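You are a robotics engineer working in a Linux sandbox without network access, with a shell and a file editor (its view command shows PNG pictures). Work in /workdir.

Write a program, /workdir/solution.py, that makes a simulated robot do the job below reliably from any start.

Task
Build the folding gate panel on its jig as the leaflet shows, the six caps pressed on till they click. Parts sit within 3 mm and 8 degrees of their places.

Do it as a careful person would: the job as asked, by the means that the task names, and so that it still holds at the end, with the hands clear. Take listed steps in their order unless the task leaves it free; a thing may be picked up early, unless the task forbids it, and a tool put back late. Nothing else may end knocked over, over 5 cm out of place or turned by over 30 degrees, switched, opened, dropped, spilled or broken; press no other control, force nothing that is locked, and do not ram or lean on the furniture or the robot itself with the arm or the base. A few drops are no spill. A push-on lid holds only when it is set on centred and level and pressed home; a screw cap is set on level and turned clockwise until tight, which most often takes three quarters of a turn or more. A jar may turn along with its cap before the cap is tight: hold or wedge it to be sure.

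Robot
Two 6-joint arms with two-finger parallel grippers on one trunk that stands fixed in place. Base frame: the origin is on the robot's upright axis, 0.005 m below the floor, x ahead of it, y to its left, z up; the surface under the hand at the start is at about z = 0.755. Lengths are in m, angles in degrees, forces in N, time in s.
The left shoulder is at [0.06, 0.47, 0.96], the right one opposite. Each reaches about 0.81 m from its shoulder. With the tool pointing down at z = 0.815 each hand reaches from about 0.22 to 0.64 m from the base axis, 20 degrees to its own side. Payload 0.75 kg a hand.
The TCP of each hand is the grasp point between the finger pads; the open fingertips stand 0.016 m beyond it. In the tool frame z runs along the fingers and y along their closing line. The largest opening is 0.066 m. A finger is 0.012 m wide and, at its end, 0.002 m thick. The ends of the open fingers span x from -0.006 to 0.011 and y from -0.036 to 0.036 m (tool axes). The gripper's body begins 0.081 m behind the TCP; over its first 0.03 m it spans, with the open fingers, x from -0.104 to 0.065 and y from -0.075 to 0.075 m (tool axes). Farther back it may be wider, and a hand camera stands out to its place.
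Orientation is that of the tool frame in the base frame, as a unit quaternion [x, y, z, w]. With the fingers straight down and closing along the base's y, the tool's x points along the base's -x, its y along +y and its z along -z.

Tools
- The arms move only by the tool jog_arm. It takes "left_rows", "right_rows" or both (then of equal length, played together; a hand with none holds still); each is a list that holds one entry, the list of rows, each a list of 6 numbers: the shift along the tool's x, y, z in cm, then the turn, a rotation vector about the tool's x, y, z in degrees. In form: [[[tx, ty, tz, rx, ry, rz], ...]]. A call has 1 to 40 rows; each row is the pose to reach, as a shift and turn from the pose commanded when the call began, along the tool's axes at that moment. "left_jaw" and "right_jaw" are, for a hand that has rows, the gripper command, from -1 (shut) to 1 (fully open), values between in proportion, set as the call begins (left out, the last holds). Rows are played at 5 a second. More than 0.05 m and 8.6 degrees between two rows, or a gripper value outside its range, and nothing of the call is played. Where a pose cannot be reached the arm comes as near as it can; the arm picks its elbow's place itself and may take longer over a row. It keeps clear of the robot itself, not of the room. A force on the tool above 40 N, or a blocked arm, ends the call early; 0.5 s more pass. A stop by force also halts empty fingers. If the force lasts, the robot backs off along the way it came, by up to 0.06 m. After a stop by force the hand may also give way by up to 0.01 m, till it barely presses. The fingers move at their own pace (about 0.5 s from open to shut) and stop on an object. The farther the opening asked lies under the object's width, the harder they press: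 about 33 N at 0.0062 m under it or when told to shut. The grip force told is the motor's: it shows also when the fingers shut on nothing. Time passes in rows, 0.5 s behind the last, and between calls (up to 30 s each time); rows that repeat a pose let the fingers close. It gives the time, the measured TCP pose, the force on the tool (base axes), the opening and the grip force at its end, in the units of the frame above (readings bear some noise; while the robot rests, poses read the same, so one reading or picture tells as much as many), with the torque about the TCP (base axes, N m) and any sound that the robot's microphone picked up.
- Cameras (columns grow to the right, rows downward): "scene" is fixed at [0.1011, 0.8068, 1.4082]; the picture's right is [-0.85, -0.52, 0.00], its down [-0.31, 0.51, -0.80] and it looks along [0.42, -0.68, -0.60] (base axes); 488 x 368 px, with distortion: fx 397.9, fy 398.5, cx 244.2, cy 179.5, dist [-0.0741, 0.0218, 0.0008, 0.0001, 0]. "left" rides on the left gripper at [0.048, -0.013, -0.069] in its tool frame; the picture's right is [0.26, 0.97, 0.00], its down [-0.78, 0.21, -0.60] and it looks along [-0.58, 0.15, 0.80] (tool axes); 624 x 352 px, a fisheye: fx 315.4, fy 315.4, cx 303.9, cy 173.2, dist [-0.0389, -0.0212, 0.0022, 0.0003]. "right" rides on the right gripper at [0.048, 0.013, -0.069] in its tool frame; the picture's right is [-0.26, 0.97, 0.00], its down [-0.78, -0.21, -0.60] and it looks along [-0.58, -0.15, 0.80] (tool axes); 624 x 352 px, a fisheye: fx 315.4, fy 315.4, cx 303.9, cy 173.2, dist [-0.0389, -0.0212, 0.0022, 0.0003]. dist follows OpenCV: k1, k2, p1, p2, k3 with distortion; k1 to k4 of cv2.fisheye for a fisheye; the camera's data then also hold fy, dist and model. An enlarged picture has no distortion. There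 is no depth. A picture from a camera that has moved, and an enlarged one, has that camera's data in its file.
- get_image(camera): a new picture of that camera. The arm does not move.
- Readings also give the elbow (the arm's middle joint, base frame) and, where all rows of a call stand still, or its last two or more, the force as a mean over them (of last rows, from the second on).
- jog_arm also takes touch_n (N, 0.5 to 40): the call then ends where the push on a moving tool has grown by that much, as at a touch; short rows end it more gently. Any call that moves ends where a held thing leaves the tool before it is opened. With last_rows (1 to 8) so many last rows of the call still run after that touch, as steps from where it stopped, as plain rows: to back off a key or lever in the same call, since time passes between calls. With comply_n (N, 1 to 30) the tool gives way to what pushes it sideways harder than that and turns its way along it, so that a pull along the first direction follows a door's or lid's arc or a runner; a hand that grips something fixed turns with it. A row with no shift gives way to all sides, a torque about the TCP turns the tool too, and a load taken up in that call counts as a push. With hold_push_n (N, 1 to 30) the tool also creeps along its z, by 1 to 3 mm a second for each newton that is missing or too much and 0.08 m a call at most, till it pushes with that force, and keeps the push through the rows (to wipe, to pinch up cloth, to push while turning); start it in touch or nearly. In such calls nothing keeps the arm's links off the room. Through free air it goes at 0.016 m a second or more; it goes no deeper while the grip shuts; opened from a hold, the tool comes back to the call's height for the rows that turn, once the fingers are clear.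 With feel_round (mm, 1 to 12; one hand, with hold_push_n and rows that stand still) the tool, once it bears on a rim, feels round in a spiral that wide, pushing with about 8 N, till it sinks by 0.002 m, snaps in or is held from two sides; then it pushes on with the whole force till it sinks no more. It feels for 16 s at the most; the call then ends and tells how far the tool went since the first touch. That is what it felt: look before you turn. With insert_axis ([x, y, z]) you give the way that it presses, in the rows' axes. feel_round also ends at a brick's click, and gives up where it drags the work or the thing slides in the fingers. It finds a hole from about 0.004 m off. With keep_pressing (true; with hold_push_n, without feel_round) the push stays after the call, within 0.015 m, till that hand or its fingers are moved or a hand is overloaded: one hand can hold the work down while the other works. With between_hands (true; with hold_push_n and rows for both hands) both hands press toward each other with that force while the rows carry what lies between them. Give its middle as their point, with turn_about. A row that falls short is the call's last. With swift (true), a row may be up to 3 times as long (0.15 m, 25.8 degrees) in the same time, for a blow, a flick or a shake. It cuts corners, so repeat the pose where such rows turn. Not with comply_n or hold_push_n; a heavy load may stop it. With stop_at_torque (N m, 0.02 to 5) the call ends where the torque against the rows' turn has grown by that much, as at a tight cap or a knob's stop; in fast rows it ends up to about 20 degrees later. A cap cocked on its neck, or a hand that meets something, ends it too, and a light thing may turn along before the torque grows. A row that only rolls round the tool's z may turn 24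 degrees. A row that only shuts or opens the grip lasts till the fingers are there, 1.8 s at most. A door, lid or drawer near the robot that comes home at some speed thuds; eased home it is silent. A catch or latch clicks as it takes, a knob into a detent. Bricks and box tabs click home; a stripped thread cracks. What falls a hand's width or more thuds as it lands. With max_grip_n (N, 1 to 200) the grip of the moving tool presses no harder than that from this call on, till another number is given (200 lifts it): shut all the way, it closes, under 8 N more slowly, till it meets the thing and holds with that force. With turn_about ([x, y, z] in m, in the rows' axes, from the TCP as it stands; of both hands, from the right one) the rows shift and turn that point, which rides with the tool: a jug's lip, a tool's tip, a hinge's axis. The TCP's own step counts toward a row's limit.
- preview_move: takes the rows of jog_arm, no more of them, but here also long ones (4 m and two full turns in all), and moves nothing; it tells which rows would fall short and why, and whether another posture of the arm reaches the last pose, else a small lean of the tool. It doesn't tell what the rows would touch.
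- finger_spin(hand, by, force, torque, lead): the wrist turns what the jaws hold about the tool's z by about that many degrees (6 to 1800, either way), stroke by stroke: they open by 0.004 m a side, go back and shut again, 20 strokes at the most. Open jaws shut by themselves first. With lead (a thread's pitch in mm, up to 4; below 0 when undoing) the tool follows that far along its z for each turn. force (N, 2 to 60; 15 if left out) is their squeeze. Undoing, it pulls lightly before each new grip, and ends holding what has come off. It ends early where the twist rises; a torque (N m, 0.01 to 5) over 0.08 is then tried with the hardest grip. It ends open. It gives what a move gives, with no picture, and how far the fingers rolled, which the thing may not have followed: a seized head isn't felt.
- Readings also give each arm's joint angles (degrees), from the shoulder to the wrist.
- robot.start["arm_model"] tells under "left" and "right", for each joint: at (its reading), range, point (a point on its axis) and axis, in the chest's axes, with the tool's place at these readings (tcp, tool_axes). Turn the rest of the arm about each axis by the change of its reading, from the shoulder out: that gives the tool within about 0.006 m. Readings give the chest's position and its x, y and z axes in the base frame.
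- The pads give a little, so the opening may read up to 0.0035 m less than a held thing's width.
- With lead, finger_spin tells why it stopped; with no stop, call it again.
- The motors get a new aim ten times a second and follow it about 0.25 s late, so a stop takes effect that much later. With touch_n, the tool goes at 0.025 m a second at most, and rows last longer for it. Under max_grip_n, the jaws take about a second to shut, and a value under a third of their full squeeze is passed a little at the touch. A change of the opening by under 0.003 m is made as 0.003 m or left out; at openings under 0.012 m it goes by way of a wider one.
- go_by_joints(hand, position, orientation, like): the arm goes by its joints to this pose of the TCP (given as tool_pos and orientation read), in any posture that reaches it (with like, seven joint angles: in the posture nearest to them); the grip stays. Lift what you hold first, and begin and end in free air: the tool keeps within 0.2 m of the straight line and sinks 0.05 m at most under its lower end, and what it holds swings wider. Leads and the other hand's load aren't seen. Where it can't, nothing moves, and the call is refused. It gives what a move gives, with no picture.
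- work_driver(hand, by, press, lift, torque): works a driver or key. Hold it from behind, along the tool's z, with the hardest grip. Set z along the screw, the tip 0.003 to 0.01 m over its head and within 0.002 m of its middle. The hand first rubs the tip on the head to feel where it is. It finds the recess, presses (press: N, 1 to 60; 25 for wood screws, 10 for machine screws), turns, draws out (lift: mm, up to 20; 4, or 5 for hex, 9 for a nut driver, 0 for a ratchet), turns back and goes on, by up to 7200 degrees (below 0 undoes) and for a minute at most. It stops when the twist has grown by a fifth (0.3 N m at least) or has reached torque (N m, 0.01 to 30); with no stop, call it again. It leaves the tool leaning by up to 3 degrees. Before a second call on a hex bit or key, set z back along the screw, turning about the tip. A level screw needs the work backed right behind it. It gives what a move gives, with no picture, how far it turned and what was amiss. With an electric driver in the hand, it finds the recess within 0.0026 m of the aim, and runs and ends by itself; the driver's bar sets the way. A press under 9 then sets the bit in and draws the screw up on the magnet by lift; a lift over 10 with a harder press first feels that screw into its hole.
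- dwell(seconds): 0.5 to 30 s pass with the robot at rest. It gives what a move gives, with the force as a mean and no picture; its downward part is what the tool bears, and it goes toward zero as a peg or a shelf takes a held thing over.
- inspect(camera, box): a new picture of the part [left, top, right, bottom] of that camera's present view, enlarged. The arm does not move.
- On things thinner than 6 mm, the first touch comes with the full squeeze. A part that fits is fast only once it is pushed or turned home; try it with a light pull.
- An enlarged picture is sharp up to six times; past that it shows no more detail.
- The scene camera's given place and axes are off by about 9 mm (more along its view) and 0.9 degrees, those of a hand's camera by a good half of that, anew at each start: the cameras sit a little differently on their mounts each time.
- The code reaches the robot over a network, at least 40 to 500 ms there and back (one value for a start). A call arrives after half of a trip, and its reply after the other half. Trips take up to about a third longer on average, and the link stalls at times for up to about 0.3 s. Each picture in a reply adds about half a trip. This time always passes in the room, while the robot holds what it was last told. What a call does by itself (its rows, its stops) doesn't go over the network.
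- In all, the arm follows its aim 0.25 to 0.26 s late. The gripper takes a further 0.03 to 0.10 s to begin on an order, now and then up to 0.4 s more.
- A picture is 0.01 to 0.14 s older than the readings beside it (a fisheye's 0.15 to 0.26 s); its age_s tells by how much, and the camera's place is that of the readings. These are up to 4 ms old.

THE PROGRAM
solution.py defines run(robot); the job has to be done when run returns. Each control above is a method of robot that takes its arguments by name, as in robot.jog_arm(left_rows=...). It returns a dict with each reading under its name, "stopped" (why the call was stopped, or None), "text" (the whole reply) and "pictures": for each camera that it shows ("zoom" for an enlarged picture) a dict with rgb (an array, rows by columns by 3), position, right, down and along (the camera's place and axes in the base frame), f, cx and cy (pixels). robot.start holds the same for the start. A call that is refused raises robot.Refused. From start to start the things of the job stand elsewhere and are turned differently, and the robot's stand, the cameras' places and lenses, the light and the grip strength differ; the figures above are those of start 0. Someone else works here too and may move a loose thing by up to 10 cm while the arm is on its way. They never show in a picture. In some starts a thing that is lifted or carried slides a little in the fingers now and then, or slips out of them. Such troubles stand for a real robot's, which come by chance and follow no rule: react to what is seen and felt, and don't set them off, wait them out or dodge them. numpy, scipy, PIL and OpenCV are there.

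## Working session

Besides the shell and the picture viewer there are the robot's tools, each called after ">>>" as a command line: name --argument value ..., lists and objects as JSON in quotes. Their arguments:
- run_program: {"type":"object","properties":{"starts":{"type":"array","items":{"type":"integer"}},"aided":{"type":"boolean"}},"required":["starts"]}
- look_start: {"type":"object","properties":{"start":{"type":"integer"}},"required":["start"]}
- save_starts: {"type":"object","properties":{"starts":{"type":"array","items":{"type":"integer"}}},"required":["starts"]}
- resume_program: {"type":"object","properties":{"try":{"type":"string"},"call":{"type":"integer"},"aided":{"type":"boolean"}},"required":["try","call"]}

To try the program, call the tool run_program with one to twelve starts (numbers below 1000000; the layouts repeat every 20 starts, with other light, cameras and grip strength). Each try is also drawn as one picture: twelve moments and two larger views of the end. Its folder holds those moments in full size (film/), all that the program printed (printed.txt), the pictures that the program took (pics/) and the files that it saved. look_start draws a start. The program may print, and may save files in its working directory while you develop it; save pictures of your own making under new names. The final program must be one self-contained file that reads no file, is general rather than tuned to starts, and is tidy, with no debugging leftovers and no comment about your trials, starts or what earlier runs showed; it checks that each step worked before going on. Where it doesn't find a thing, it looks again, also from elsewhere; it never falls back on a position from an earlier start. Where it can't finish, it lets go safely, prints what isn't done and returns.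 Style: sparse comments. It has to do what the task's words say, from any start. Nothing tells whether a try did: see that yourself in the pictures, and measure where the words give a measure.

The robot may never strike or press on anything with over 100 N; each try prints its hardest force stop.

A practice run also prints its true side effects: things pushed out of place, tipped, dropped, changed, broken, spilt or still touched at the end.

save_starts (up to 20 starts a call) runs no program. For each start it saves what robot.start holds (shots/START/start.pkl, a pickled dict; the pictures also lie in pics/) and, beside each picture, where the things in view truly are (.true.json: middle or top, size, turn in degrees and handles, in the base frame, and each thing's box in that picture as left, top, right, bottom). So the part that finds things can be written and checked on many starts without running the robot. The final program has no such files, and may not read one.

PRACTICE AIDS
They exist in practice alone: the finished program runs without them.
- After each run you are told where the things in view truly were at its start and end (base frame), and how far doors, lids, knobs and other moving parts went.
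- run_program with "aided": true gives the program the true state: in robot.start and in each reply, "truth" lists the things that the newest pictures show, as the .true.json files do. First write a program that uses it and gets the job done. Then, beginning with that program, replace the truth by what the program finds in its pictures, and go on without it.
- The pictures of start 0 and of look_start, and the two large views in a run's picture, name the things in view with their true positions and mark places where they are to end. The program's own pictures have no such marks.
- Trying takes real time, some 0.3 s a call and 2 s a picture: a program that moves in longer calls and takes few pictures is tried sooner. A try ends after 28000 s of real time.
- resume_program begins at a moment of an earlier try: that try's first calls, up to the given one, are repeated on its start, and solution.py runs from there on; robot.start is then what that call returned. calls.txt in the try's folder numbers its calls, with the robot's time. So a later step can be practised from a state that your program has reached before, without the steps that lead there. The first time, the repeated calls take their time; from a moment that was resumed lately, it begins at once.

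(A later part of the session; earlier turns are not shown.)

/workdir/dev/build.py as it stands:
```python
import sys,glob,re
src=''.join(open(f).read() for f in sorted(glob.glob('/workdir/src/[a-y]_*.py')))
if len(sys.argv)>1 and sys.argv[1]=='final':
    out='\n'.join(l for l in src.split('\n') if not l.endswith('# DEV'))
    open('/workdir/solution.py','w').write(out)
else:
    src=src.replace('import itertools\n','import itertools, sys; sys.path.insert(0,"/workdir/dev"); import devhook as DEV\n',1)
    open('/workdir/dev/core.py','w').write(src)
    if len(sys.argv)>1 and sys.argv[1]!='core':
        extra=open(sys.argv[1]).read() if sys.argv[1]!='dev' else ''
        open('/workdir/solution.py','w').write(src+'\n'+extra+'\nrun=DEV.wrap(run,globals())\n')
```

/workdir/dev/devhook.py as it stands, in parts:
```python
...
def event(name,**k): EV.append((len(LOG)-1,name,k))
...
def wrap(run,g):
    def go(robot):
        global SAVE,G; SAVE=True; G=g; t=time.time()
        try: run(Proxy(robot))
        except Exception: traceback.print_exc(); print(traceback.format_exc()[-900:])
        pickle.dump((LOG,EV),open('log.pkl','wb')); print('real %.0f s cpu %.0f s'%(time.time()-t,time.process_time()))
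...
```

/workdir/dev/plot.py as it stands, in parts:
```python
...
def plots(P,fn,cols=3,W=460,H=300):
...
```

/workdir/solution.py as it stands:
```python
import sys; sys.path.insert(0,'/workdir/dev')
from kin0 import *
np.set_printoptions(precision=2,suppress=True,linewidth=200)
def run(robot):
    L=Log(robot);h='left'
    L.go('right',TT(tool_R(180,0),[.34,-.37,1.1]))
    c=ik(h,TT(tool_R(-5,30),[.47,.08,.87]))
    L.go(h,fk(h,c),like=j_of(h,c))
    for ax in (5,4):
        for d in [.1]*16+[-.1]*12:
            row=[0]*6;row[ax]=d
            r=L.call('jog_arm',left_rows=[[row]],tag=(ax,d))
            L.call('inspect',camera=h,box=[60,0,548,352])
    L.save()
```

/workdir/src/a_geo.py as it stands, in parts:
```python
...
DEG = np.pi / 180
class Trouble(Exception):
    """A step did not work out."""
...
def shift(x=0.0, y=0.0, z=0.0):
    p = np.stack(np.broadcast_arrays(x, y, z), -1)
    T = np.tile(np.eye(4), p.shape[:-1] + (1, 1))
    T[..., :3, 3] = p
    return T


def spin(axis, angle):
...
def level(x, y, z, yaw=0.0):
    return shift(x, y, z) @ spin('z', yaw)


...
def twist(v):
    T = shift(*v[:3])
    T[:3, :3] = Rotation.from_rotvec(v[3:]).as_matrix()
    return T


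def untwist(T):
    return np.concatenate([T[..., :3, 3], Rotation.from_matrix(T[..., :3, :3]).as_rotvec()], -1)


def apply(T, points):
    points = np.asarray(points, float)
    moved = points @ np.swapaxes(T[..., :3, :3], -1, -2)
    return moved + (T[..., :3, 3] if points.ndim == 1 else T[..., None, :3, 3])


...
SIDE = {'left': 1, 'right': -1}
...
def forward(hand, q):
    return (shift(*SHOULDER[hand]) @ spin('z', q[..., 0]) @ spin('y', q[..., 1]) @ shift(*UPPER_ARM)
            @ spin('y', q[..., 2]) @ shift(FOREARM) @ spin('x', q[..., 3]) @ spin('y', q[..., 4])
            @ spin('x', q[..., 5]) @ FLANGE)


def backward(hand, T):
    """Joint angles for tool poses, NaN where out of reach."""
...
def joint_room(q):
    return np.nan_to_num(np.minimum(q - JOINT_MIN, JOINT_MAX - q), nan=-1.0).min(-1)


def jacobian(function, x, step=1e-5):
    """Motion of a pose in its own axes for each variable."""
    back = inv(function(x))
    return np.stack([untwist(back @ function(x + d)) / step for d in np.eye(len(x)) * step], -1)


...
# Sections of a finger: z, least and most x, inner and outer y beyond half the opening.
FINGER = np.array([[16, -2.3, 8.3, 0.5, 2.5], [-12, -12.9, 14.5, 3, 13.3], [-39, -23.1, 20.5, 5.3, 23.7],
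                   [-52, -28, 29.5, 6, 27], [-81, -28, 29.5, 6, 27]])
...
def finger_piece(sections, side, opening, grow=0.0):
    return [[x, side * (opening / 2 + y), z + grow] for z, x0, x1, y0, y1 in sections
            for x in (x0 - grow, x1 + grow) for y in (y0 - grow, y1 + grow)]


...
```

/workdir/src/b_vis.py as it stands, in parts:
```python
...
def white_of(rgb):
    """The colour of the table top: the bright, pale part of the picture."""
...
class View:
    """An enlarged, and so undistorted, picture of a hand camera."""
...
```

View /tmp/l.png

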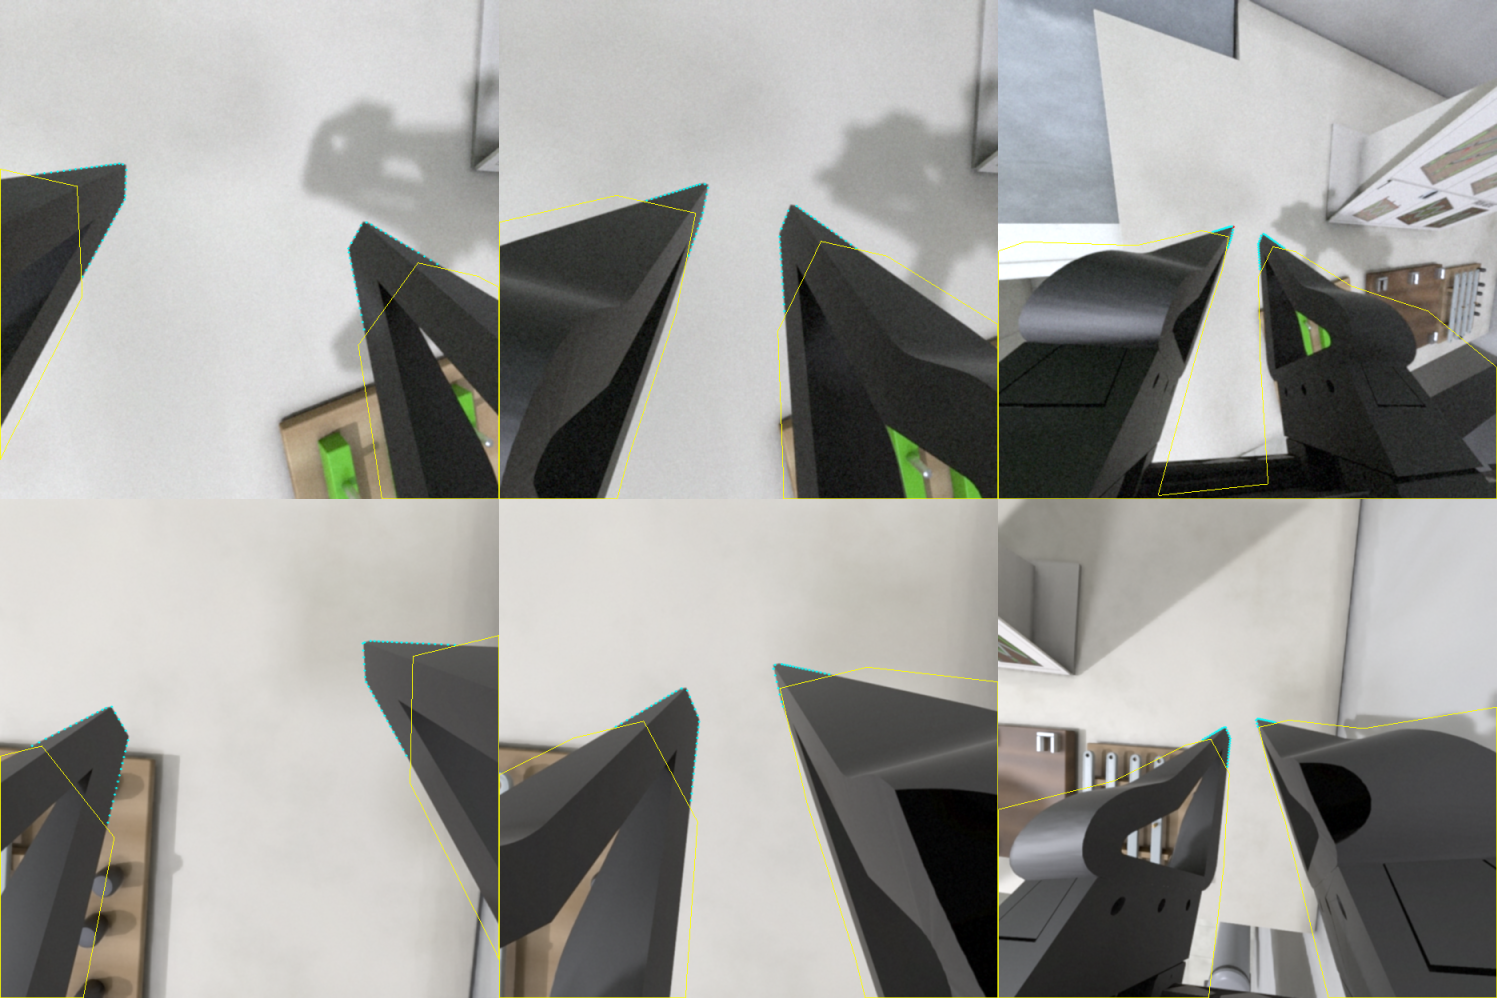

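```bash
cd /workdir/src; python - <<'E'
s=open('a_geo.py').read()
a=s.index('FINGER = np.array');b=s.index('PALM =')
s=s[:a]+'''FINGER = np.array([[16, -1.85, 8.1, -0.15, 1.6], [-12, -11.7, 13.5, 2.5, 14], [-39, -21.5, 20.5, 5, 26],
                   [-52, -28, 29.5, 6.1, 30], [-81, -28, 29.5, 8, 30]])
'''+s[b:]
s=s.replace("for y in (y0 - grow, y1 + grow)]","for y in (y0 - grow / 3, y1 + grow)]")
open('a_geo.py','w').write(s)
E
cat > c_arm.py <<'E'


# ---------------------------------------------------------------- arms

class Calibration:
    """Learns from the looks how the true tool poses follow from the joint readings."""

    # The map's place, then for each arm: joint offsets, sag, the shoulder's place and the tool's pose.
    SPREAD = np.r_[15, 15, 12, 2 * DEG, np.tile(np.r_[np.array([2.5, 2.5, 2.5, 4, 2.5, 2.5]) * DEG, [0.6 * DEG] * 4,
                                                       [2.0] * 6, [0.6 * DEG] * 3], 2)]
    NOISE = np.r_[[1.5] * 3, [0.3 * DEG] * 3]

    def __init__(self):
        self.values, self.covariance = np.zeros(len(self.SPREAD)), np.eye(len(self.SPREAD))
        self.looks = {hand: [] for hand in SIDE}

    def terms(self, hand, values=None):
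        v = self.SPREAD * (self.values if values is None else values)
        own = v[4:].reshape(2, -1)[list(SIDE).index(hand)]
        base = level(*(v[:3] + own[10:13] + [450, 0, 0]), v[3]) @ shift(-450.0)

        def bend(q):
            pitch = q[..., 1] + q[..., 2]
            load = [0 * pitch, 0.6 * (np.sin(q[..., 1] + 0.2) + np.cos(pitch)), np.cos(pitch),
                    np.sin(q[..., 3]) * np.sin(q[..., 4]) * np.cos(pitch),
                    np.cos(pitch + q[..., 4] * np.cos(q[..., 3])), 0 * pitch]
            return own[:6] + np.stack(load, -1) * np.r_[0, own[6:10], 0]
        return base, bend, twist(own[13:])

    def tool(self, hand, q, values=None):
        base, bend, tip = self.terms(hand, values)
        return base @ forward(hand, q + bend(q)) @ tip

    def joints(self, hand, tool):
        base, bend, tip = self.terms(hand)
        q = backward(hand, inv(base) @ tool @ inv(tip))
        return q - bend(q - bend(q - bend(q)))

    def learn(self, hand, q, tool, trust=1.0):
        looks = [look for look in self.looks[hand] if abs(look[0] - q).max() > 3 * DEG]
        self.looks[hand] = looks + [(q, tool, trust)]
        data = {h: [np.array(c) for c in zip(*looks)] for h, looks in self.looks.items() if looks}

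        def misses(values):
            return np.concatenate([untwist(inv(tools) @ self.tool(h, qs, values)) * trusts[:, None] / self.NOISE
                                   for h, (qs, tools, trusts) in data.items()]).ravel()
        for robust in (0, 0, 1):
            miss = misses(self.values)
            J = np.stack([misses(self.values + d) - miss for d in np.eye(len(self.values)) * 1e-4], -1) / 1e-4
            weight = 1 / (1 + robust * (miss / 2.5) ** 2)
            self.covariance = inv(np.eye(len(self.values)) + J.T @ (J * weight[:, None]))
            self.values = self.values - self.covariance @ (self.values + J.T @ (weight * miss))


class Arm:
    """One arm. Friction lets each joint rest anywhere within a band around its command; moves allow for that."""

    BAND = np.array([[-0.24, 0.22, 0.0, -0.15, -0.12, -0.1], [0.24, 1.9, 1.0, 0.15, 0.12, 0.1]]) * DEG

    def __init__(self, robot, hand, calibration):
        self.robot, self.hand, self.calibration = robot, hand, calibration
        self.correction = np.eye(4)
        self.band = self.BAND.copy()
        self.white = self.seen_at = self.held = self.hold = None
        self.read(robot.start)
        self.command = self.q - self.band.mean(0)
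        self.jaw = self.opening
        picture = robot.get_image(camera=hand)['pictures'][hand]
        camera = shift(*np.multiply(picture['position'], 1000))
        camera[:3, :3] = Rotation.from_matrix(np.c_[picture['right'], picture['down'], picture['along']]).as_matrix()
        self.mount = inv(forward(hand, self.q)) @ camera

    def read(self, reply):
        """Merges the joint and pose readings, which are both rounded."""
        j, s = reply[self.hand + '_joint angles'], -SIDE[self.hand]
        q = np.array([s * j[0], j[1], j[3] - 90, s * j[4], j[5], s * j[6]]) * DEG
        pose = shift(*np.multiply(reply[self.hand + '_tool_pos'], 1000))
        pose[:3, :3] = Rotation.from_quat(reply[self.hand + '_orientation']).as_matrix()
        weight = np.r_[[10.0] * 3, [1400.0] * 3]
        A = np.r_[jacobian(lambda x: forward(self.hand, x), q) * weight[:, None], 2000 * np.eye(6)]
        b = np.r_[untwist(inv(forward(self.hand, q)) @ pose) * weight, np.zeros(6)]
        self.q = q + np.linalg.lstsq(A, b, rcond=None)[0]
        self.opening = 1000 * reply[self.hand + '_gripper_width']
        self.reply = reply

    def pose(self, q=None):
        return self.correction @ self.calibration.tool(self.hand, self.q if q is None else q)

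    def joints(self, tool):
        return self.calibration.joints(self.hand, inv(self.correction) @ tool)

    def camera_doubt(self):
        """A square root of the covariance of the camera's pose."""
        known = self.calibration
        J = jacobian(lambda v: known.tool(self.hand, self.q, v) @ self.mount, known.values, 1e-4)
        moved = 1.0 if self.seen_at is None else np.clip(abs(self.q - self.seen_at).max() / (25 * DEG), 0.3, 1)
        return moved * np.linalg.cholesky(J @ known.covariance @ J.T + np.diag(known.NOISE ** 2))

    def found_at(self, camera, trust):
        tool = camera @ inv(self.mount)
        self.calibration.learn(self.hand, self.q, tool, trust)
        self.correction, self.seen_at = tool @ inv(self.calibration.tool(self.hand, self.q)), self.q

    def views(self, *boxes):
        pictures = [self.robot.inspect(camera=self.hand, box=box)['pictures']['zoom'] for box in boxes]
        if self.white is None:
            self.white = white_of(pictures[-1]['rgb'])
        return [View(picture, self.white) for picture in pictures]

    def swing(self, q):
        """Goes through free air by the joints."""
        self.band = self.BAND.copy()
        command = q - np.where(q > self.q, *self.band)
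        aim, (a, b, c, d, e, f), s = forward(self.hand, command), command / DEG, -SIDE[self.hand]
        try:
            reply = self.robot.go_by_joints(hand=self.hand, position=(aim[:3, 3] / 1000).tolist(),
                                            orientation=Rotation.from_matrix(aim[:3, :3]).as_quat().tolist(),
                                            like=[s * a, b, 0.0, c + 90, s * d, e, s * f])
        except self.robot.Refused as refusal:
            raise Trouble(f'the {self.hand} arm cannot get there: {refusal}') from None
        self.arrive(reply, command)

    def jog(self, aims, **options):
        """Plays commanded poses as rows."""
        rows = untwist(inv(forward(self.hand, self.command)) @ aims) * np.r_[[0.1] * 3, [1 / DEG] * 3]
        reply = self.robot.jog_arm(**{self.hand + '_rows': [rows.round(5).tolist()],
                                      self.hand + '_jaw': float(np.clip(self.jaw / 33 - 1, -1, 1))}, **options)
        return reply, backward(self.hand, aims[-1])

    def arrive(self, reply, command, free=True):
        before = self.q
        self.read(reply)
        self.command = command
        if reply['stopped']:
            self.band = self.BAND.copy()
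            self.command = self.q - self.band.mean(0)
            raise Trouble(f'the {self.hand} arm was stopped: {reply["stopped"]}')
        if free:
            lag, moved, (low, high) = self.q - command, self.q - before, self.band
            at_low, at_high = (moved > 0.08 * DEG) | (lag < low), (moved < -0.08 * DEG) | (lag > high)
            self.band = self.band + np.where(at_high & (moved < 0.08 * DEG), lag - high, np.where(at_low, lag - low, 0))

    def glide(self, goal, step=20.0, free=True):
        """Moves the tool in a straight line, taking up the slack of each joint first."""
        start = self.pose()
        way = untwist(inv(start) @ goal)
        count = int(np.clip(np.ceil(max(norm(way[:3]) / step, norm(way[3:]) / (5 * DEG))), 1, 38))
        path = self.joints(np.array([start @ twist(way * k / count) for k in range(count + 1)]))
        if joint_room(path[1:]).min() < -4 * DEG:
            raise Trouble(f'the {self.hand} arm cannot reach there')
        lag, commands = self.q - self.command, []
        for a, b in zip(path, path[1:]):
            lag = np.where(abs(b - a) < 0.03 * DEG, lag, np.where(b > a, *self.band))
            commands += [b - lag] if commands else [a - lag, b - lag]
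        self.arrive(*self.jog(forward(self.hand, np.array(commands))), free)

    def miss(self, goal, points, q=None):
        """How far the worst of some tool points is from its goal; height counts half."""
        return norm((apply(self.pose(q), points) - apply(goal, points)) * [1, 1, 0.5], axis=-1).max(-1)

    def best_nudge(self, goal, points):
        """The plain shift of the command that does most good. Unlike a turn, a shift is carried out exactly."""
        turns = inv(jacobian(lambda x: forward(self.hand, x), self.command))[:, :3]
        lattice = np.array(list(itertools.product(np.linspace(-1, 1, 7), repeat=3)))
        best = np.zeros(3)
        for size in (self.miss(goal, points) * 2 + 4) * 0.45 ** np.arange(6):
            shifts = best + lattice * size
            commands = self.command + shifts @ turns.T
            q = np.clip(self.q, commands + self.band[0], commands + self.band[1])
            cost = self.miss(goal, points, q) + 0.02 * norm(shifts, axis=1)
            best = shifts[cost.argmin()]
        return best, cost.min()

    def nudge(self, by, rows=1, free=True):
        shifts = np.linspace(0, by, rows + 1)[1:]
        self.arrive(*self.jog(forward(self.hand, self.command) @ shift(*shifts.T)), free)

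    def settle(self, goal, points, within, tries=10):
        for _ in range(tries):
            miss = self.miss(goal, points)
            if miss < within:
                return True
            by, left = self.best_nudge(goal, points)
            DEV.event('settle', miss=miss, left=left, by=by, q=self.q, c=self.command, band=self.band, goal=self.joints(goal))  # DEV
            if left < within:
                self.nudge(by)
            else:
                self.glide(goal)
        return self.miss(goal, points) < within

    def set_jaw(self, opening, rows=3, **options):
        self.jaw = opening
        self.arrive(*self.jog(forward(self.hand, np.tile(self.command, (rows, 1))), **options), free=False)


def tool_pose(x, y, z, heading, tilt):
    """A tool pose with the camera's side toward `heading` and the fingers leaning that way by `tilt`."""
    return level(x, y, z, heading) @ spin('x', np.pi) @ spin('y', tilt)
E
cat > /tmp/t.py <<'E'
def run(robot):
    cal=Calibration(); A={h:Arm(robot,h,cal) for h in SIDE}
    rng=np.random.default_rng(int(robot.start['left_tool_pos'][0]*1e4))
    park=lambda h:A[h].swing(A[h].joints(tool_pose(340,370*SIDE[h],1100,np.pi,0)))
    for h in SIDE: park(h)
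    for h,a in A.items():
        s=SIDE[h]
        for k in range(6):
            while 1:
                tilt=rng.choice([10,25,35])*DEG
                G=tool_pose(rng.uniform(330,620),s*rng.uniform(-50,400),850,rng.uniform(-1.5,1.5),tilt)
                if joint_room(a.joints(np.array([G,shift(z=130.)@G]))).min()>3*DEG: break
            P=apply(spin('y',-tilt),[[105,0,0],[-105,0,0]])+[0,0,14]
            try: a.swing(a.joints(shift(z=130.)@G))
            except Trouble as e: print(e); continue
            e0=(a.pose()-G)[:3,3]-[0,0,130];t0=DEV.T[0]
            a.glide(shift(z=30.)@G); e1=(a.pose()-G)[:3,3]-[0,0,30]
            G=shift(*rng.normal(0,2,3))@G
            a.glide(G); n=len(DEV.EV); ok=a.settle(G,P,.6)
            S=' '.join('%.1f%s'%(e[2]['miss'],'n' if e[2]['left']<.6 else 'g') for e in DEV.EV[n:]); m=a.miss(G,P)
            G=shift(z=-6.)@G; by,left=a.best_nudge(G,P); a.nudge(by,2)
            print(h[0],t0,e0.round(),e1.round(),S,'-> %.1f'%m,'| down %.1f'%left,(apply(a.pose(),P)-apply(G,P)).ravel().round(1))
            a.glide(shift(z=130.)@G)
        park(h)
E
cd ..; python dev/build.py /tmp/t.py
```

```text
(no output)
```

>>> run_program --starts '[19]' --aided true

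```text
start 19: the program ran to its end; ended at 218 s after 158 calls; force stops 0; side effects: none; picture: runs/012_start19/film.png
truly, at the start (base frame, m): gate jig middle [0.453, 0.021, 0.754], turned -85.0 degrees; gate post middle [0.414, 0.303, 0.77], turned -74.0 degrees; gate post middle [0.401, 0.349, 0.77], turned -74.0 degrees; gate post middle [0.388, 0.396, 0.77], turned -74.0 degrees; riveted slat middle [0.454, -0.229, 0.77], turned -85.0 degrees; plain slat middle [0.451, -0.188, 0.767], turned -85.0 degrees; riveted slat middle [0.461, -0.31, 0.77], turned -85.0 degrees; plain slat middle [0.458, -0.27, 0.767], turned -85.0 degrees; brass spacer middle [0.343, 0.221, 0.766], turned -74.0 degrees; brass spacer middle [0.401, 0.237, 0.766], turned -74.0 degrees; brass spacer middle [0.459, 0.254, 0.766], turned -74.0 degrees; brass spacer middle [0.516, 0.27, 0.766], turned -74.0 degrees; press cap middle [0.518, -0.37, 0.762], turned -85.0 degrees; press cap middle [0.323, -0.323, 0.751], turned 24.0 degrees; press cap middle [0.445, -0.368, 0.762], turned 5.0 degrees; press cap middle [0.487, -0.364, 0.762], turned 5.0 degrees
truly, at the end (base frame, m): gate jig middle [0.453, 0.021, 0.754], turned -85.0 degrees; gate post middle [0.414, 0.303, 0.77], turned -74.0 degrees; gate post middle [0.401, 0.349, 0.77], turned -74.0 degrees; gate post middle [0.388, 0.396, 0.77], turned -74.0 degrees; riveted slat middle [0.454, -0.229, 0.77], turned -85.0 degrees; plain slat middle [0.451, -0.188, 0.767], turned -85.0 degrees; riveted slat middle [0.461, -0.31, 0.77], turned -85.0 degrees; plain slat middle [0.458, -0.27, 0.767], turned -85.0 degrees; brass spacer middle [0.343, 0.221, 0.766], turned -74.0 degrees; brass spacer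 middle [0.401, 0.237, 0.766], turned -74.0 degrees; brass spacer middle [0.459, 0.254, 0.766], turned -74.0 degrees; brass spacer middle [0.516, 0.27, 0.766], turned -74.0 degrees; press cap middle [0.518, -0.37, 0.762], turned -85.0 degrees; press cap middle [0.323, -0.323, 0.751], turned 24.0 degrees; press cap middle [0.445, -0.368, 0.762], turned 5.0 degrees; press cap middle [0.487, -0.364, 0.762], turned 5.0 degrees
l 6.1 [ 1.  1. -1.] [-0.  2.  0.] 3.8g 2.8n 2.3g 2.4g 1.8g 1.4g 1.0g 1.8g 2.5g 4.4g -> 3.3 | down 1.5 [ 0.5 -0.   0.3  1.1  0.6  2.4]
l 27.4 [-1. -1.  1.] [-1.  1. -1.] 1.5n 1.4g 1.0n -> 0.3 | down 0.8 [ 0.2  0.7 -1.1  0.2  0.7  0.6]
l 38.8 [1. 1. 0.] [-1.  2. -1.] 2.8n 0.6g 1.0g 2.2n 1.0n 0.7g 2.8g 2.2g 1.0g 2.7g -> 3.0 | down 1.1 [-1.2  1.6  0.2 -1.2  1.5 -2. ]
l 57.6 [-1. -0.  1.] [-0. -0. -2.] 1.2g 1.5g 2.6g 8.6g 3.0g 3.6g 3.5g 3.6g 3.8g 4.6g -> 3.6 | down 1.8 [ 0.6  1.   3.7 -0.7  2.8  1.6]
l 77.9 [-0. -2. -1.] [0. 3. 0.] 1.9g 2.1g 3.0g 2.2g 1.7g 2.7g 3.3g 2.6g 1.1g 2.1g -> 1.8 | down 1.5 [-1.5  2.2 -1.7 -1.6  0.8 -2.5]
l 97.5 [-3. -3. -1.] [3. 4. 0.] 1.1n 2.2n -> 0.3 | down 0.6 [-0.2 -0.2  1.6 -0.2 -0.1  0.8]
r 111.7 [-1.  1. -1.] [-2.  0.  0.] 1.7n 2.7g 2.0n 1.3g 3.2g 2.3n 2.3g 2.9g 2.2g 2.4g -> 2.3 | down 1.0 [ 0.4 -2.   0.7  0.4 -2.3 -0.6]
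r 133.7 [ 1. -1. -1.] [-1. -1. -0.] 0.9g 2.3n -> 0.5 | down 1.7 [-2.3  0.2  1.  -2.7  0.7 -0.2]
r 146.5 [1. 1. 2.] [-3.  1. -3.] 1.0n 1.2n 2.5g 2.1g 1.0n 1.8n 2.5g 2.6g 3.6g 4.6g -> 2.8 | down 1.4 [-1.8  0.1  1.4 -0.4  0.8  0.7]
r 165.0 [-1.  1.  3.] [-1.  2. -3.] 2.3g 0.7n 0.8n 1.5n 0.6n -> 0.6 | down 0.4 [-1.2 -0.4 -2.9 -0.8 -0.1 -3.2]
r 177.9 [-1.  1.  3.] [-1.  1. -3.] 2.9g 2.7g 2.2g 1.7g 1.4g 1.7g 1.4g 2.2g 1.6g 1.7g -> 1.5 | down 1.3 [-1.9 -0.2 -0.6 -1.5  0.9 -2.2]
r 197.8 [0. 2. 1.] [-1. -1.  0.] 0.8g 1.4g 2.2g 1.7g 2.1g 2.5g 2.8g 1.9g 2.0g 1.9g -> 1.1 | down 1.0 [0.  1.5 0.6 0.3 1.7 1.1]
real 148 s cpu 2 s
```

```bash
cd /workdir; cat > /tmp/a.py <<'E'
import sys,pickle; sys.path.insert(0,'/workdir/dev')
from core import *
L,E=DEV.load('012_start19')
p=None
f=lambda v:' '.join('%5.2f'%x for x in v/DEG)
for n,name,e in E[:10]+E[23:33]+E[45:55]:
    if p is None or n!=pn+1: print('Q',f(e['q']))
    else: print('%s dc'%('n' if p['left']<.6 else 'g'),f(e['c']-p['c']),'| dq',f(e['q']-p['q']),'| lag',f(e['q']-e['c']),'| err',f(e['q']-e['goal']))
    p=e;pn=n
E
python /tmp/a.py
```

```text
Q -17.41 33.09 -6.90 -6.29 55.12 -146.60
g dc  0.85  0.05 -1.35  0.44  0.76  0.51 | dq  0.53  0.10 -0.47  0.40  0.30  0.47 | lag -0.10  0.48  0.87 -0.06 -0.23 -0.05 | err  0.15  0.05 -0.12  0.26 -0.22  0.16
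n dc -0.79 -0.64  0.20  0.19  0.36 -0.92 | dq -0.49  0.03 -0.01  0.09  0.00 -0.58 | lag  0.20  1.15  0.67 -0.17 -0.58  0.28 | err -0.34  0.08 -0.12  0.35 -0.21 -0.42
g dc  0.82 -1.10  0.91 -0.65  0.21  0.62 | dq  0.52 -0.26  0.43 -0.51  0.38  0.29 | lag -0.10  1.98  0.18 -0.03 -0.42 -0.05 | err  0.19 -0.18  0.31 -0.16  0.16 -0.13
g dc -0.67  1.86 -1.31  0.46 -0.40  0.13 | dq -0.38  0.22 -0.49  0.43  0.07  0.33 | lag  0.20  0.34  1.00 -0.07  0.06  0.15 | err -0.19  0.04 -0.18  0.26  0.23  0.20
g dc  0.67 -1.72  1.18 -0.56 -0.23 -0.40 | dq  0.31 -0.09  0.35 -0.33 -0.33 -0.31 | lag -0.16  1.97  0.17  0.17 -0.04  0.23 | err  0.12 -0.05  0.16 -0.07 -0.10 -0.12
g dc -0.60  1.73 -1.16  0.37  0.34  0.32 | dq -0.24  0.08 -0.18  0.15  0.00  0.08 | lag  0.20  0.32  1.16 -0.06 -0.38 -0.00 | err -0.12  0.03 -0.01  0.08 -0.09 -0.03
g dc  0.60 -0.03  0.01 -0.38  0.09  0.03 | dq  0.19  0.05 -0.22 -0.13  0.05 -0.00 | lag -0.21  0.39  0.92  0.19 -0.43 -0.04 | err  0.07  0.08 -0.23 -0.05 -0.05 -0.04
g dc -0.55 -1.65  1.23  0.35  0.05  0.04 | dq -0.16 -0.10  0.39  0.07  0.32  0.12 | lag  0.18  1.95  0.08 -0.09 -0.15  0.04 | err -0.09 -0.02  0.16  0.02  0.27  0.08
g dc  0.57  0.02 -1.16 -0.02 -0.51 -0.28 | dq  0.35 -0.04 -0.61  0.16 -0.09 -0.20 | lag -0.04  1.89  0.64  0.08  0.27  0.12 | err  0.26 -0.06 -0.45  0.17  0.18 -0.12
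Q -24.60 23.28 14.69 32.58 43.49 98.19
g dc  0.03  0.05 -1.12 -0.90 -0.03  0.59 | dq  0.21  0.17 -0.21 -0.72 -0.39  0.58 | lag -0.12  0.27  1.01  0.40 -0.10 -0.30 | err  0.18  0.12 -0.10 -0.12 -0.36  0.20
g dc -0.66 -1.80  1.10  0.42  0.60 -0.40 | dq -0.39 -0.24 -0.09 -0.19  0.50 -0.10 | lag  0.15  1.82 -0.18 -0.22 -0.20 -0.00 | err -0.21 -0.13 -0.18 -0.31  0.15  0.10
g dc  0.69  1.81  1.18  0.61 -0.39 -0.10 | dq  0.40  0.37  1.18  0.71 -0.02 -0.00 | lag -0.14  0.39 -0.18 -0.12  0.17  0.09 | err  0.19  0.24  1.00  0.40  0.13  0.09
g dc -0.67 -1.92 -2.00 -0.70 -0.13 -0.09 | dq -0.31 -0.60 -1.19 -0.44 -0.09 -0.31 | lag  0.21  1.71  0.63  0.13  0.21 -0.12 | err -0.12 -0.36 -0.19 -0.05  0.04 -0.22
g dc  0.60  2.04  1.19  0.35 -0.04  0.42 | dq  0.10  0.80  0.49  0.46 -0.22  0.36 | lag -0.29  0.47 -0.06  0.25  0.02 -0.19 | err -0.02  0.44  0.30  0.42 -0.19  0.14
g dc  0.02 -2.12 -1.30 -0.72  0.43 -0.34 | dq  0.07 -0.78 -0.70 -0.83  0.41 -0.13 | lag -0.24  1.81  0.54  0.14  0.01  0.02 | err  0.05 -0.34 -0.39 -0.41  0.23  0.01
g dc -0.48  2.02  1.39  0.71 -0.47 -0.01 | dq -0.06  0.40  0.84  0.30 -0.26 -0.08 | lag  0.18  0.19 -0.01 -0.27  0.21 -0.05 | err -0.01  0.06  0.44 -0.11 -0.04 -0.07
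g dc  0.01 -1.74 -1.44  0.11  0.28  0.27 | dq -0.12 -0.19 -0.84  0.30  0.15  0.09 | lag  0.06  1.74  0.59 -0.07  0.09 -0.23 | err -0.13 -0.13 -0.39  0.20  0.11  0.02
g dc  0.61  1.81  1.39 -0.50 -0.35 -0.02 | dq  0.33  0.33  1.05 -0.21 -0.57 -0.10 | lag -0.22  0.25  0.25  0.22 -0.13 -0.31 | err  0.20  0.19  0.66 -0.01 -0.46 -0.08
Q 56.33 31.77 -1.19 -24.78 43.02 -122.09
n dc  0.18  0.49 -2.07  0.63  1.51 -0.75 | dq  0.17  0.62 -1.40  0.29  1.07 -0.41 | lag -0.21  0.32  0.90 -0.08 -0.21  0.36 | err  0.12  0.50 -1.09 -0.08  0.92 -0.05
g dc -0.60 -2.18  2.09  0.08 -1.16  0.25 | dq -0.20 -0.50  1.20  0.12 -0.71 -0.29 | lag  0.19  2.00  0.01 -0.03  0.23 -0.18 | err -0.08  0.01  0.11  0.05  0.20 -0.34
n dc  0.17  0.55 -0.01 -0.30 -0.43  0.53 | dq  0.00  0.01  0.10 -0.20 -0.39  0.52 | lag  0.03  1.47  0.12  0.08  0.27 -0.19 | err -0.08  0.02  0.21 -0.15 -0.19  0.18
g dc  0.39 -0.02 -1.21  0.45  0.43 -0.38 | dq  0.28 -0.02 -0.57  0.32  0.25 -0.09 | lag -0.08  1.47  0.76 -0.06  0.10  0.10 | err  0.20 -0.00 -0.36  0.17  0.07  0.09
g dc -0.68  0.00  1.36 -0.47 -0.31 -0.09 | dq -0.48  0.01  0.55 -0.01 -0.25 -0.42 | lag  0.12  1.47 -0.05  0.40  0.15 -0.23 | err -0.28  0.01  0.19  0.16 -0.19 -0.33
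n dc  0.76  1.06 -1.18 -0.22  0.38  0.81 | dq  0.42  0.07 -0.56 -0.26  0.31  0.58 | lag -0.21  0.48  0.57  0.36  0.07 -0.46 | err  0.15  0.08 -0.37 -0.10  0.12  0.25
g dc -0.63 -1.60  1.37  0.40 -0.36 -0.45 | dq -0.25 -0.05  0.75  0.02 -0.22 -0.10 | lag  0.16  2.03 -0.05 -0.02  0.22 -0.10 | err -0.10  0.03  0.38 -0.08 -0.09  0.15
g dc  0.58 -0.03 -1.38  0.08  0.33 -0.15 | dq  0.24 -0.13 -0.57  0.01  0.13 -0.01 | lag -0.18  1.92  0.77 -0.09  0.01  0.04 | err  0.14 -0.11 -0.19 -0.07  0.03  0.15
g dc -0.62  1.79  1.19  0.07 -0.27 -0.15 | dq -0.25  0.26  0.47  0.08 -0.22 -0.18 | lag  0.19  0.39  0.05 -0.08  0.07  0.00 | err -0.12  0.15  0.28  0.01 -0.18 -0.04
```

```bash
cd /workdir; cat > /tmp/t.py <<'E'
def run(robot):
    cal=Calibration(); A={h:Arm(robot,h,cal) for h in SIDE}
    rng=np.random.default_rng(1)
    park=lambda h:A[h].swing(A[h].joints(tool_pose(340,370*SIDE[h],1100,np.pi,0)))
    for h in SIDE: park(h)
    a=A['left']; a.swing(a.joints(tool_pose(470,50,880,0,35*DEG))); c0=a.command.copy(); print(a.q/DEG)
    W=np.array([.4,1.6,.8,.5,.5,.5])*DEG
    def play(C):
        a.arrive(*a.jog(forward('left',np.array(C))),False)
    for amp,n in((.4,1),(.4,3),(1,1),(1,3),(2.5,1),(2.5,3)):
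        R=[]
        for k in range(9):
            c=c0+rng.normal(0,.3*DEG,6); m=amp*DEG
            play([c-W-m]*2+[c-m*(1-i/n) for i in range(n+1)]); R.append((a.q-c)/DEG)
            DEV.event('A',amp=amp,n=n,q=a.q,c=c)
        print(amp,n,np.mean(R,0),np.std(R,0))
    E=np.array([[-.17,.35,.05],[.17,1.85,.8]])*DEG
    for k in range(45):
        d=rng.choice([-1,1],3)*rng.uniform(.04,.35,3)*DEG; c=a.command.copy(); q=a.q
        c[:3]=q[:3]+d-np.where(d>0,*E); play([c]); DEV.event('B',d=d,q0=q,q=a.q,c=c)
E
python dev/build.py /tmp/t.py
```

```text
(no output)
```

>>> run_program --starts '[19]' --aided true

```text
start 19: the program ran to its end; ended at 45 s after 29 calls; force stops 0; side effects: none; picture: runs/013_start19/film.png
truly, at the start (base frame, m): gate jig middle [0.453, 0.021, 0.754], turned -85.0 degrees; gate post middle [0.414, 0.303, 0.77], turned -74.0 degrees; gate post middle [0.401, 0.349, 0.77], turned -74.0 degrees; gate post middle [0.388, 0.396, 0.77], turned -74.0 degrees; riveted slat middle [0.454, -0.229, 0.77], turned -85.0 degrees; plain slat middle [0.451, -0.188, 0.767], turned -85.0 degrees; riveted slat middle [0.461, -0.31, 0.77], turned -85.0 degrees; plain slat middle [0.458, -0.27, 0.767], turned -85.0 degrees; brass spacer middle [0.343, 0.221, 0.766], turned -74.0 degrees; brass spacer middle [0.401, 0.237, 0.766], turned -74.0 degrees; brass spacer middle [0.459, 0.254, 0.766], turned -74.0 degrees; brass spacer middle [0.516, 0.27, 0.766], turned -74.0 degrees; press cap middle [0.518, -0.37, 0.762], turned -85.0 degrees; press cap middle [0.323, -0.323, 0.751], turned 24.0 degrees; press cap middle [0.445, -0.368, 0.762], turned 5.0 degrees; press cap middle [0.487, -0.364, 0.762], turned 5.0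 degrees
truly, at the end (base frame, m): gate jig middle [0.453, 0.021, 0.754], turned -85.0 degrees; gate post middle [0.414, 0.303, 0.77], turned -74.0 degrees; gate post middle [0.401, 0.349, 0.77], turned -74.0 degrees; gate post middle [0.388, 0.396, 0.77], turned -74.0 degrees; riveted slat middle [0.454, -0.229, 0.77], turned -85.0 degrees; plain slat middle [0.451, -0.188, 0.767], turned -85.0 degrees; riveted slat middle [0.461, -0.31, 0.77], turned -85.0 degrees; plain slat middle [0.458, -0.27, 0.767], turned -85.0 degrees; brass spacer middle [0.343, 0.221, 0.766], turned -74.0 degrees; brass spacer middle [0.401, 0.237, 0.766], turned -74.0 degrees; brass spacer middle [0.459, 0.254, 0.766], turned -74.0 degrees; brass spacer middle [0.516, 0.27, 0.766], turned -74.0 degrees; press cap middle [0.518, -0.37, 0.762], turned -85.0 degrees; press cap middle [0.323, -0.323, 0.751], turned 24.0 degrees; press cap middle [0.445, -0.368, 0.762], turned 5.0 degrees; press cap middle [0.487, -0.364, 0.762], turned 5.0 degrees
[-55.12  39.11 -17.19  36.41  52.38 106.11]
0.4 1 [-0.2   0.31  0.27 -0.2  -0.16 -0.17] [0.05 0.16 0.19 0.1  0.23 0.19]
0.4 3 [-0.17  0.32  0.22 -0.22 -0.22  0.03] [0.04 0.09 0.12 0.15 0.08 0.2 ]
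[28 45s] REFUSED jog_arm row 1 steps farther than a row can; nothing moved
Traceback (most recent call last):
  File "/workdir/dev/devhook.py", line 37, in go
    try: run(Proxy(robot))
         ~~~^^^^^^^^^^^^^^
  File "solution.py", line 613, in run
    play([c-W-m]*2+[c-m*(1-i/n) for i in range(n+1)]); R.append((a.q-c)/DEG)
    ~~~~^^^^^^^^^^^^^^^^^^^^^^^^^^^^^^^^^^^^^^^^^^^^^
  File "solution.py", line 608, in play
    a.arrive(*a.jog(forward('left',np.array(C))),False)
              ~~~~~^^^^^^^^^^^^^^^^^^^^^^^^^^^^^
  File "solution.py", line 526, in jog
    reply = self.robot.jog_arm(**{self.hand + '_rows': [rows.round(5).tolist()],
  File "/workdir/dev/devhook.py", line 23, in f
    try: r=getattr(s._r,n)(**k)
           ~~~~~~~~~~~~~~~^^^^^
Refused: row 1 steps farther than a row can; nothing moved
"solution.py", line 613, in run
    play([c-W-m]*2+[c-m*(1-i/n) for i in range(n+1)]); R.append((a.q-c)/DEG)
    ~~~~^^^^^^^^^^^^^^^^^^^^^^^^^^^^^^^^^^^^^^^^^^^^^
  File "solution.py", line 608, in play
    a.arrive(*a.jog(forward('left',np.array(C))),False)
              ~~~~~^^^^^^^^^^^^^^^^^^^^^^^^^^^^^
  File "solution.py", line 526, in jog
    reply = self.robot.jog_arm(**{self.hand + '_rows': [rows.round(5).tolist()],
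                                  self.hand + '_jaw': float(np.clip(self.jaw / 33 - 1, -1, 1))}, **options)
  File "/workdir/dev/devhook.py", line 23, in f
    try: r=getattr(s._r,n)(**k)
           ~~~~~~~~~~~~~~~^^^^^
           ~~~~~~~~~~~~^^
Refused: row 1 steps farther than a row can; nothing moved

real 32 s cpu 0 s
```

```bash
cd /workdir; cat > /tmp/a.py <<'E'
import sys,pickle; sys.path.insert(0,'/workdir/dev')
from core import *
from plot import *
L,E=DEV.load('013_start19')
B=[e for n,k,e in E if k=='B'];g=lambda k,B:np.array([e[k] for e in B])/DEG
A=[e for n,k,e in E if k=='A']
P=[('B joint %d: got vs wanted'%j,[(g('d',B)[:,j],(g('q',B)-g('q0',B))[:,j],0)]) for j in range(3)]
P+=[('B wrist lag',[(np.arange(len(B)),(g('q',B)-g('c',B))[:,j]) for j in(3,4,5)])]
P+=[('A joint %d lag vs c'%j,[(g('c',A[i:i+18])[:,j]-g('c',A)[:,j].mean(),(g('q',A[i:i+18])-g('c',A[i:i+18]))[:,j],0) for i in(0,18,36)]) for j in(0,2,3,4,5)]
plots(P,'/tmp/l.png',W=420,H=260)
print(np.corrcoef((g('q',A)-g('c',A)).T))
E
python /tmp/a.py
```

```text
Traceback (most recent call last):
  File "/tmp/a.py", line 7, in <module>
    P=[('B joint %d: got vs wanted'%j,[(g('d',B)[:,j],(g('q',B)-g('q0',B))[:,j],0)]) for j in range(3)]
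                                        ~~~~~~~~^^^^^
IndexError: too many indices for array: array is 1-dimensional, but 2 were indexed
```

View /tmp/l.png

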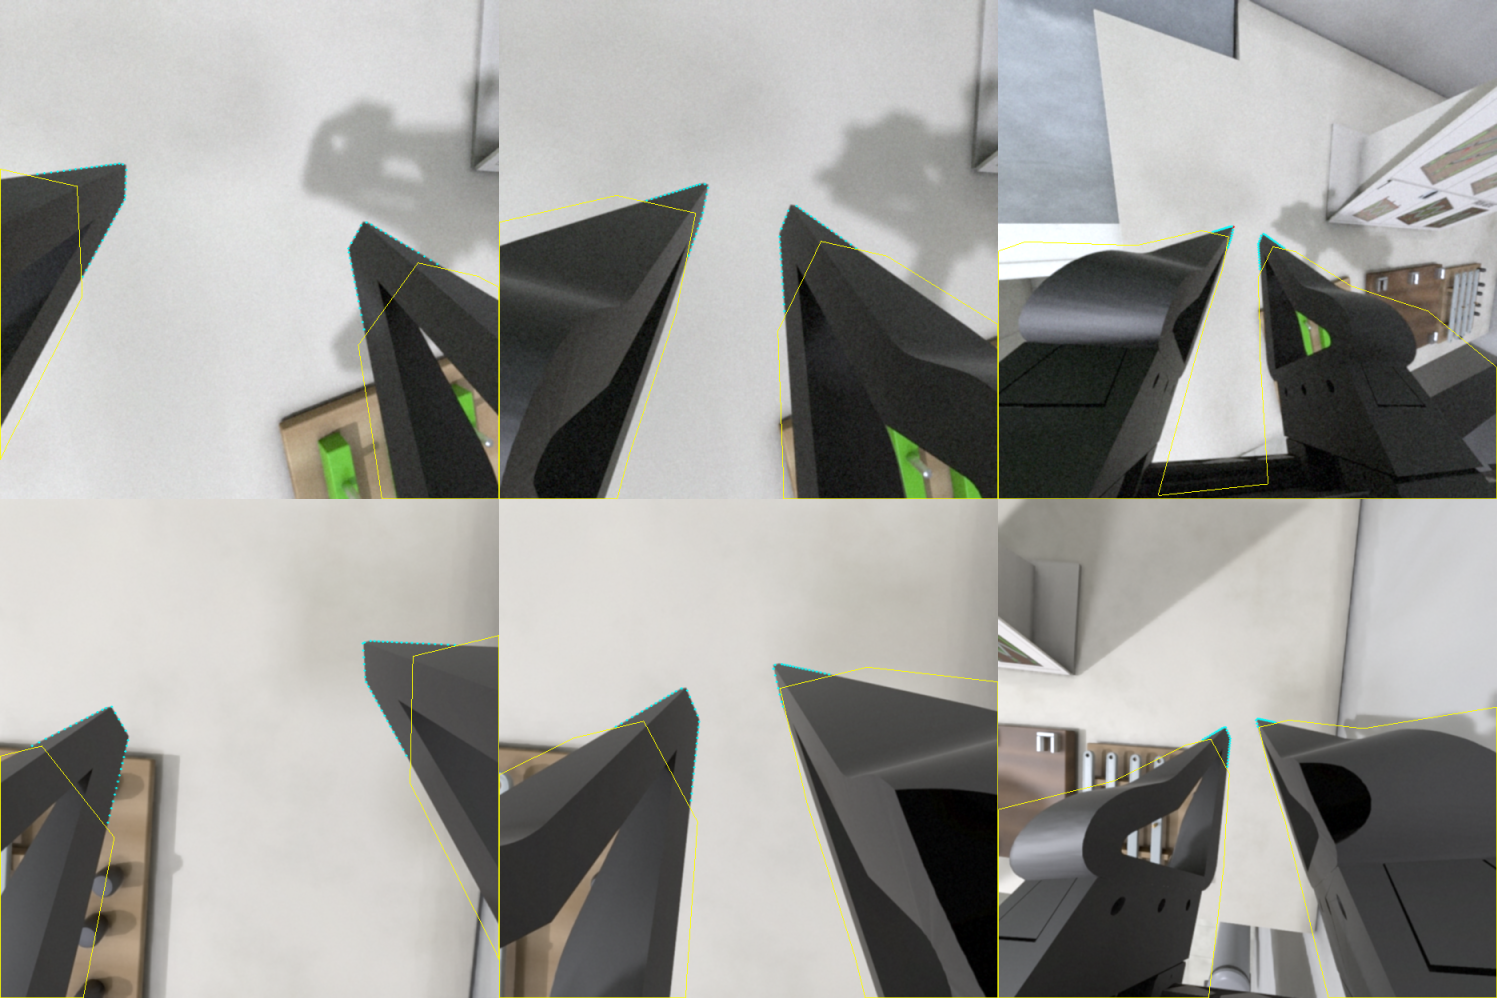

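```bash
cd /workdir; sed -i 's/except Exception: traceback.print_exc(); print(traceback.format_exc()\[-900:\])/except Exception: print(traceback.format_exc()[-700:])/' dev/devhook.py; cat > /tmp/a.py <<'E'
import sys,pickle; sys.path.insert(0,'/workdir/dev')
from core import *
L,E=DEV.load('013_start19')
A=[e for n,k,e in E if k=='A']
m=np.mean([e['q']-e['c'] for e in A],0)
for e in A:
    C=forward('left',e['c']);T=forward('left',e['q']-m)
    print((T-C)[:3,3],untwist(T@inv(C))[3:]*100,'eul',Rotation.from_matrix(C[:3,:3]).as_euler('xyz')*100,Rotation.from_matrix(T[:3,:3]).as_euler('xyz')*100,'z',C[:3,2]*100,T[:3,2]*100)
E
python /tmp/a.py
```

```text
[0.08 0.38 0.22] [-0.12 -0.09 -0.27] eul [312.9  -61.57   0.45] [312.75 -61.66   0.27] z [ 57.75  -1.   -81.63] [ 57.82  -1.25 -81.58]
[-1.06  0.77 -2.75] [0.93 0.56 0.26] eul [312.93 -62.4   -0.63] [314.07 -61.83  -1.03] z [ 58.42  -1.59 -81.15] [ 57.96  -0.69 -81.48]
[-0.95  0.14 -0.84] [-0.12  0.05  0.36] eul [311.88 -62.99   0.19] [311.74 -62.93   0.64] z [ 58.9   -2.17 -80.79] [ 58.86  -2.05 -80.82]
[ 0.09  0.05 -0.43] [ 0.17 -0.09  0.12] eul [312.91 -62.34  -0.46] [313.12 -62.43  -0.46] z [ 58.37  -1.52 -81.18] [ 58.45  -1.31 -81.13]
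[-0.19 -0.43  0.56] [-0.22 -0.16  0.38] eul [311.05 -62.98  -0.34] [310.78 -63.14   0.21] z [ 58.86  -3.3  -80.78] [ 59.    -3.25 -80.67]
[-0.5  -0.63  0.61] [-0.45  0.14  0.42] eul [312.61 -63.74   0.77] [312.05 -63.6    1.52] z [ 59.52  -1.1  -80.35] [ 59.41  -1.2  -80.43]
[ 0.19 -0.18  0.24] [-0.01 -0.08 -0.18] eul [310.48 -63.22   1.02] [310.46 -63.29   0.85] z [ 59.09  -3.08 -80.62] [ 59.14  -3.2  -80.57]
[-0.5  -0.16  1.16] [-0.16 -0.17 -0.2 ] eul [311.41 -62.9    0.99] [311.21 -63.07   0.91] z [ 58.84  -2.16 -80.83] [ 58.97  -2.41 -80.73]
[-0.47 -0.6  -0.98] [0.42 0.23 0.06] eul [312.65 -61.76   0.99] [313.17 -61.53   0.75] z [ 57.92  -0.93 -81.52] [ 57.73  -0.56 -81.65]
[ 0.2   1.09 -0.82] [ 0.4  -0.13  0.12] eul [311.27 -62.79   1.14] [311.76 -62.92   0.97] z [ 58.75  -2.22 -80.9 ] [ 58.85  -1.83 -80.83]
[-0.42 -0.59 -1.2 ] [ 0.23  0.02 -0.19] eul [311.28 -62.29   1.39] [311.56 -62.27   1.03] z [ 58.35  -2.07 -81.18] [ 58.33  -2.   -81.2 ]
[ 0.18 -0.48  0.33] [-0.21  0.01 -0.11] eul [312.23 -62.75   0.91] [311.97 -62.74   0.95] z [ 58.71  -1.4  -80.94] [ 58.71  -1.64 -80.94]
[ 0.41 -0.47 -0.91] [ 0.28  0.05 -0.4 ] eul [312.22 -62.66   0.29] [312.56 -62.61  -0.31] z [ 58.64  -1.77 -80.99] [ 58.59  -1.78 -81.02]
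[ 0.38 -0.11  0.32] [ 0.5  -0.07 -0.46] eul [311.07 -62.77   0.96] [311.69 -62.85   0.14] z [ 58.73  -2.52 -80.9 ] [ 58.78  -2.38 -80.87]
[-0.1  -0.42 -0.14] [ 0.03  0.27 -0.05] eul [312.53 -62.49   0.56] [312.57 -62.22   0.49] z [ 58.5   -1.3  -81.09] [ 58.28  -1.3  -81.25]
[-0.71 -0.7   0.32] [-0.25 -0.09  0.06] eul [311.79 -62.23   2.37] [311.48 -62.32   2.61] z [ 58.32  -0.98 -81.23] [ 58.39  -1.15 -81.17]
[-0.15 -0.19  0.73] [ 0.19 -0.25 -0.39] eul [311.48 -63.22   0.1 ] [311.72 -63.47  -0.43] z [ 59.08  -2.62 -80.64] [ 59.27  -2.69 -80.5 ]
[-0.16 -0.52  0.11] [-0.13  0.18 -0.29] eul [312.23 -62.27   0.6 ] [312.08 -62.09   0.39] z [ 58.32  -1.58 -81.21] [ 58.17  -1.85 -81.32]
[0.96 1.54 0.36] [-0.05  0.35  0.15] eul [311.96 -62.9    0.98] [311.91 -62.55   1.16] z [ 58.84  -1.62 -80.84] [ 58.56  -1.57 -81.05]
[ 0.88 -0.13  0.14] [-0.4  -0.33  0.2 ] eul [311.63 -63.13   0.04] [311.13 -63.45   0.54] z [ 59.   -2.5 -80.7] [ 59.27  -2.7  -80.5 ]
[0.31 0.34 0.43] [-0.46 -0.04 -0.13] eul [311.08 -63.6    2.88] [310.51 -63.63   3.09] z [ 59.44  -1.36 -80.41] [ 59.47  -1.81 -80.38]
[0.76 0.83 1.26] [-0.25 -0.17 -0.04] eul [311.83 -62.49  -0.31] [311.52 -62.66  -0.17] z [ 58.48  -2.51 -81.08] [ 58.62  -2.74 -80.97]
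[0.72 0.52 1.29] [-0.34 -0.2   0.57] eul [311.36 -62.23   1.11] [310.94 -62.43   1.93] z [ 58.29  -2.16 -81.22] [ 58.47  -2.1  -81.1 ]
```

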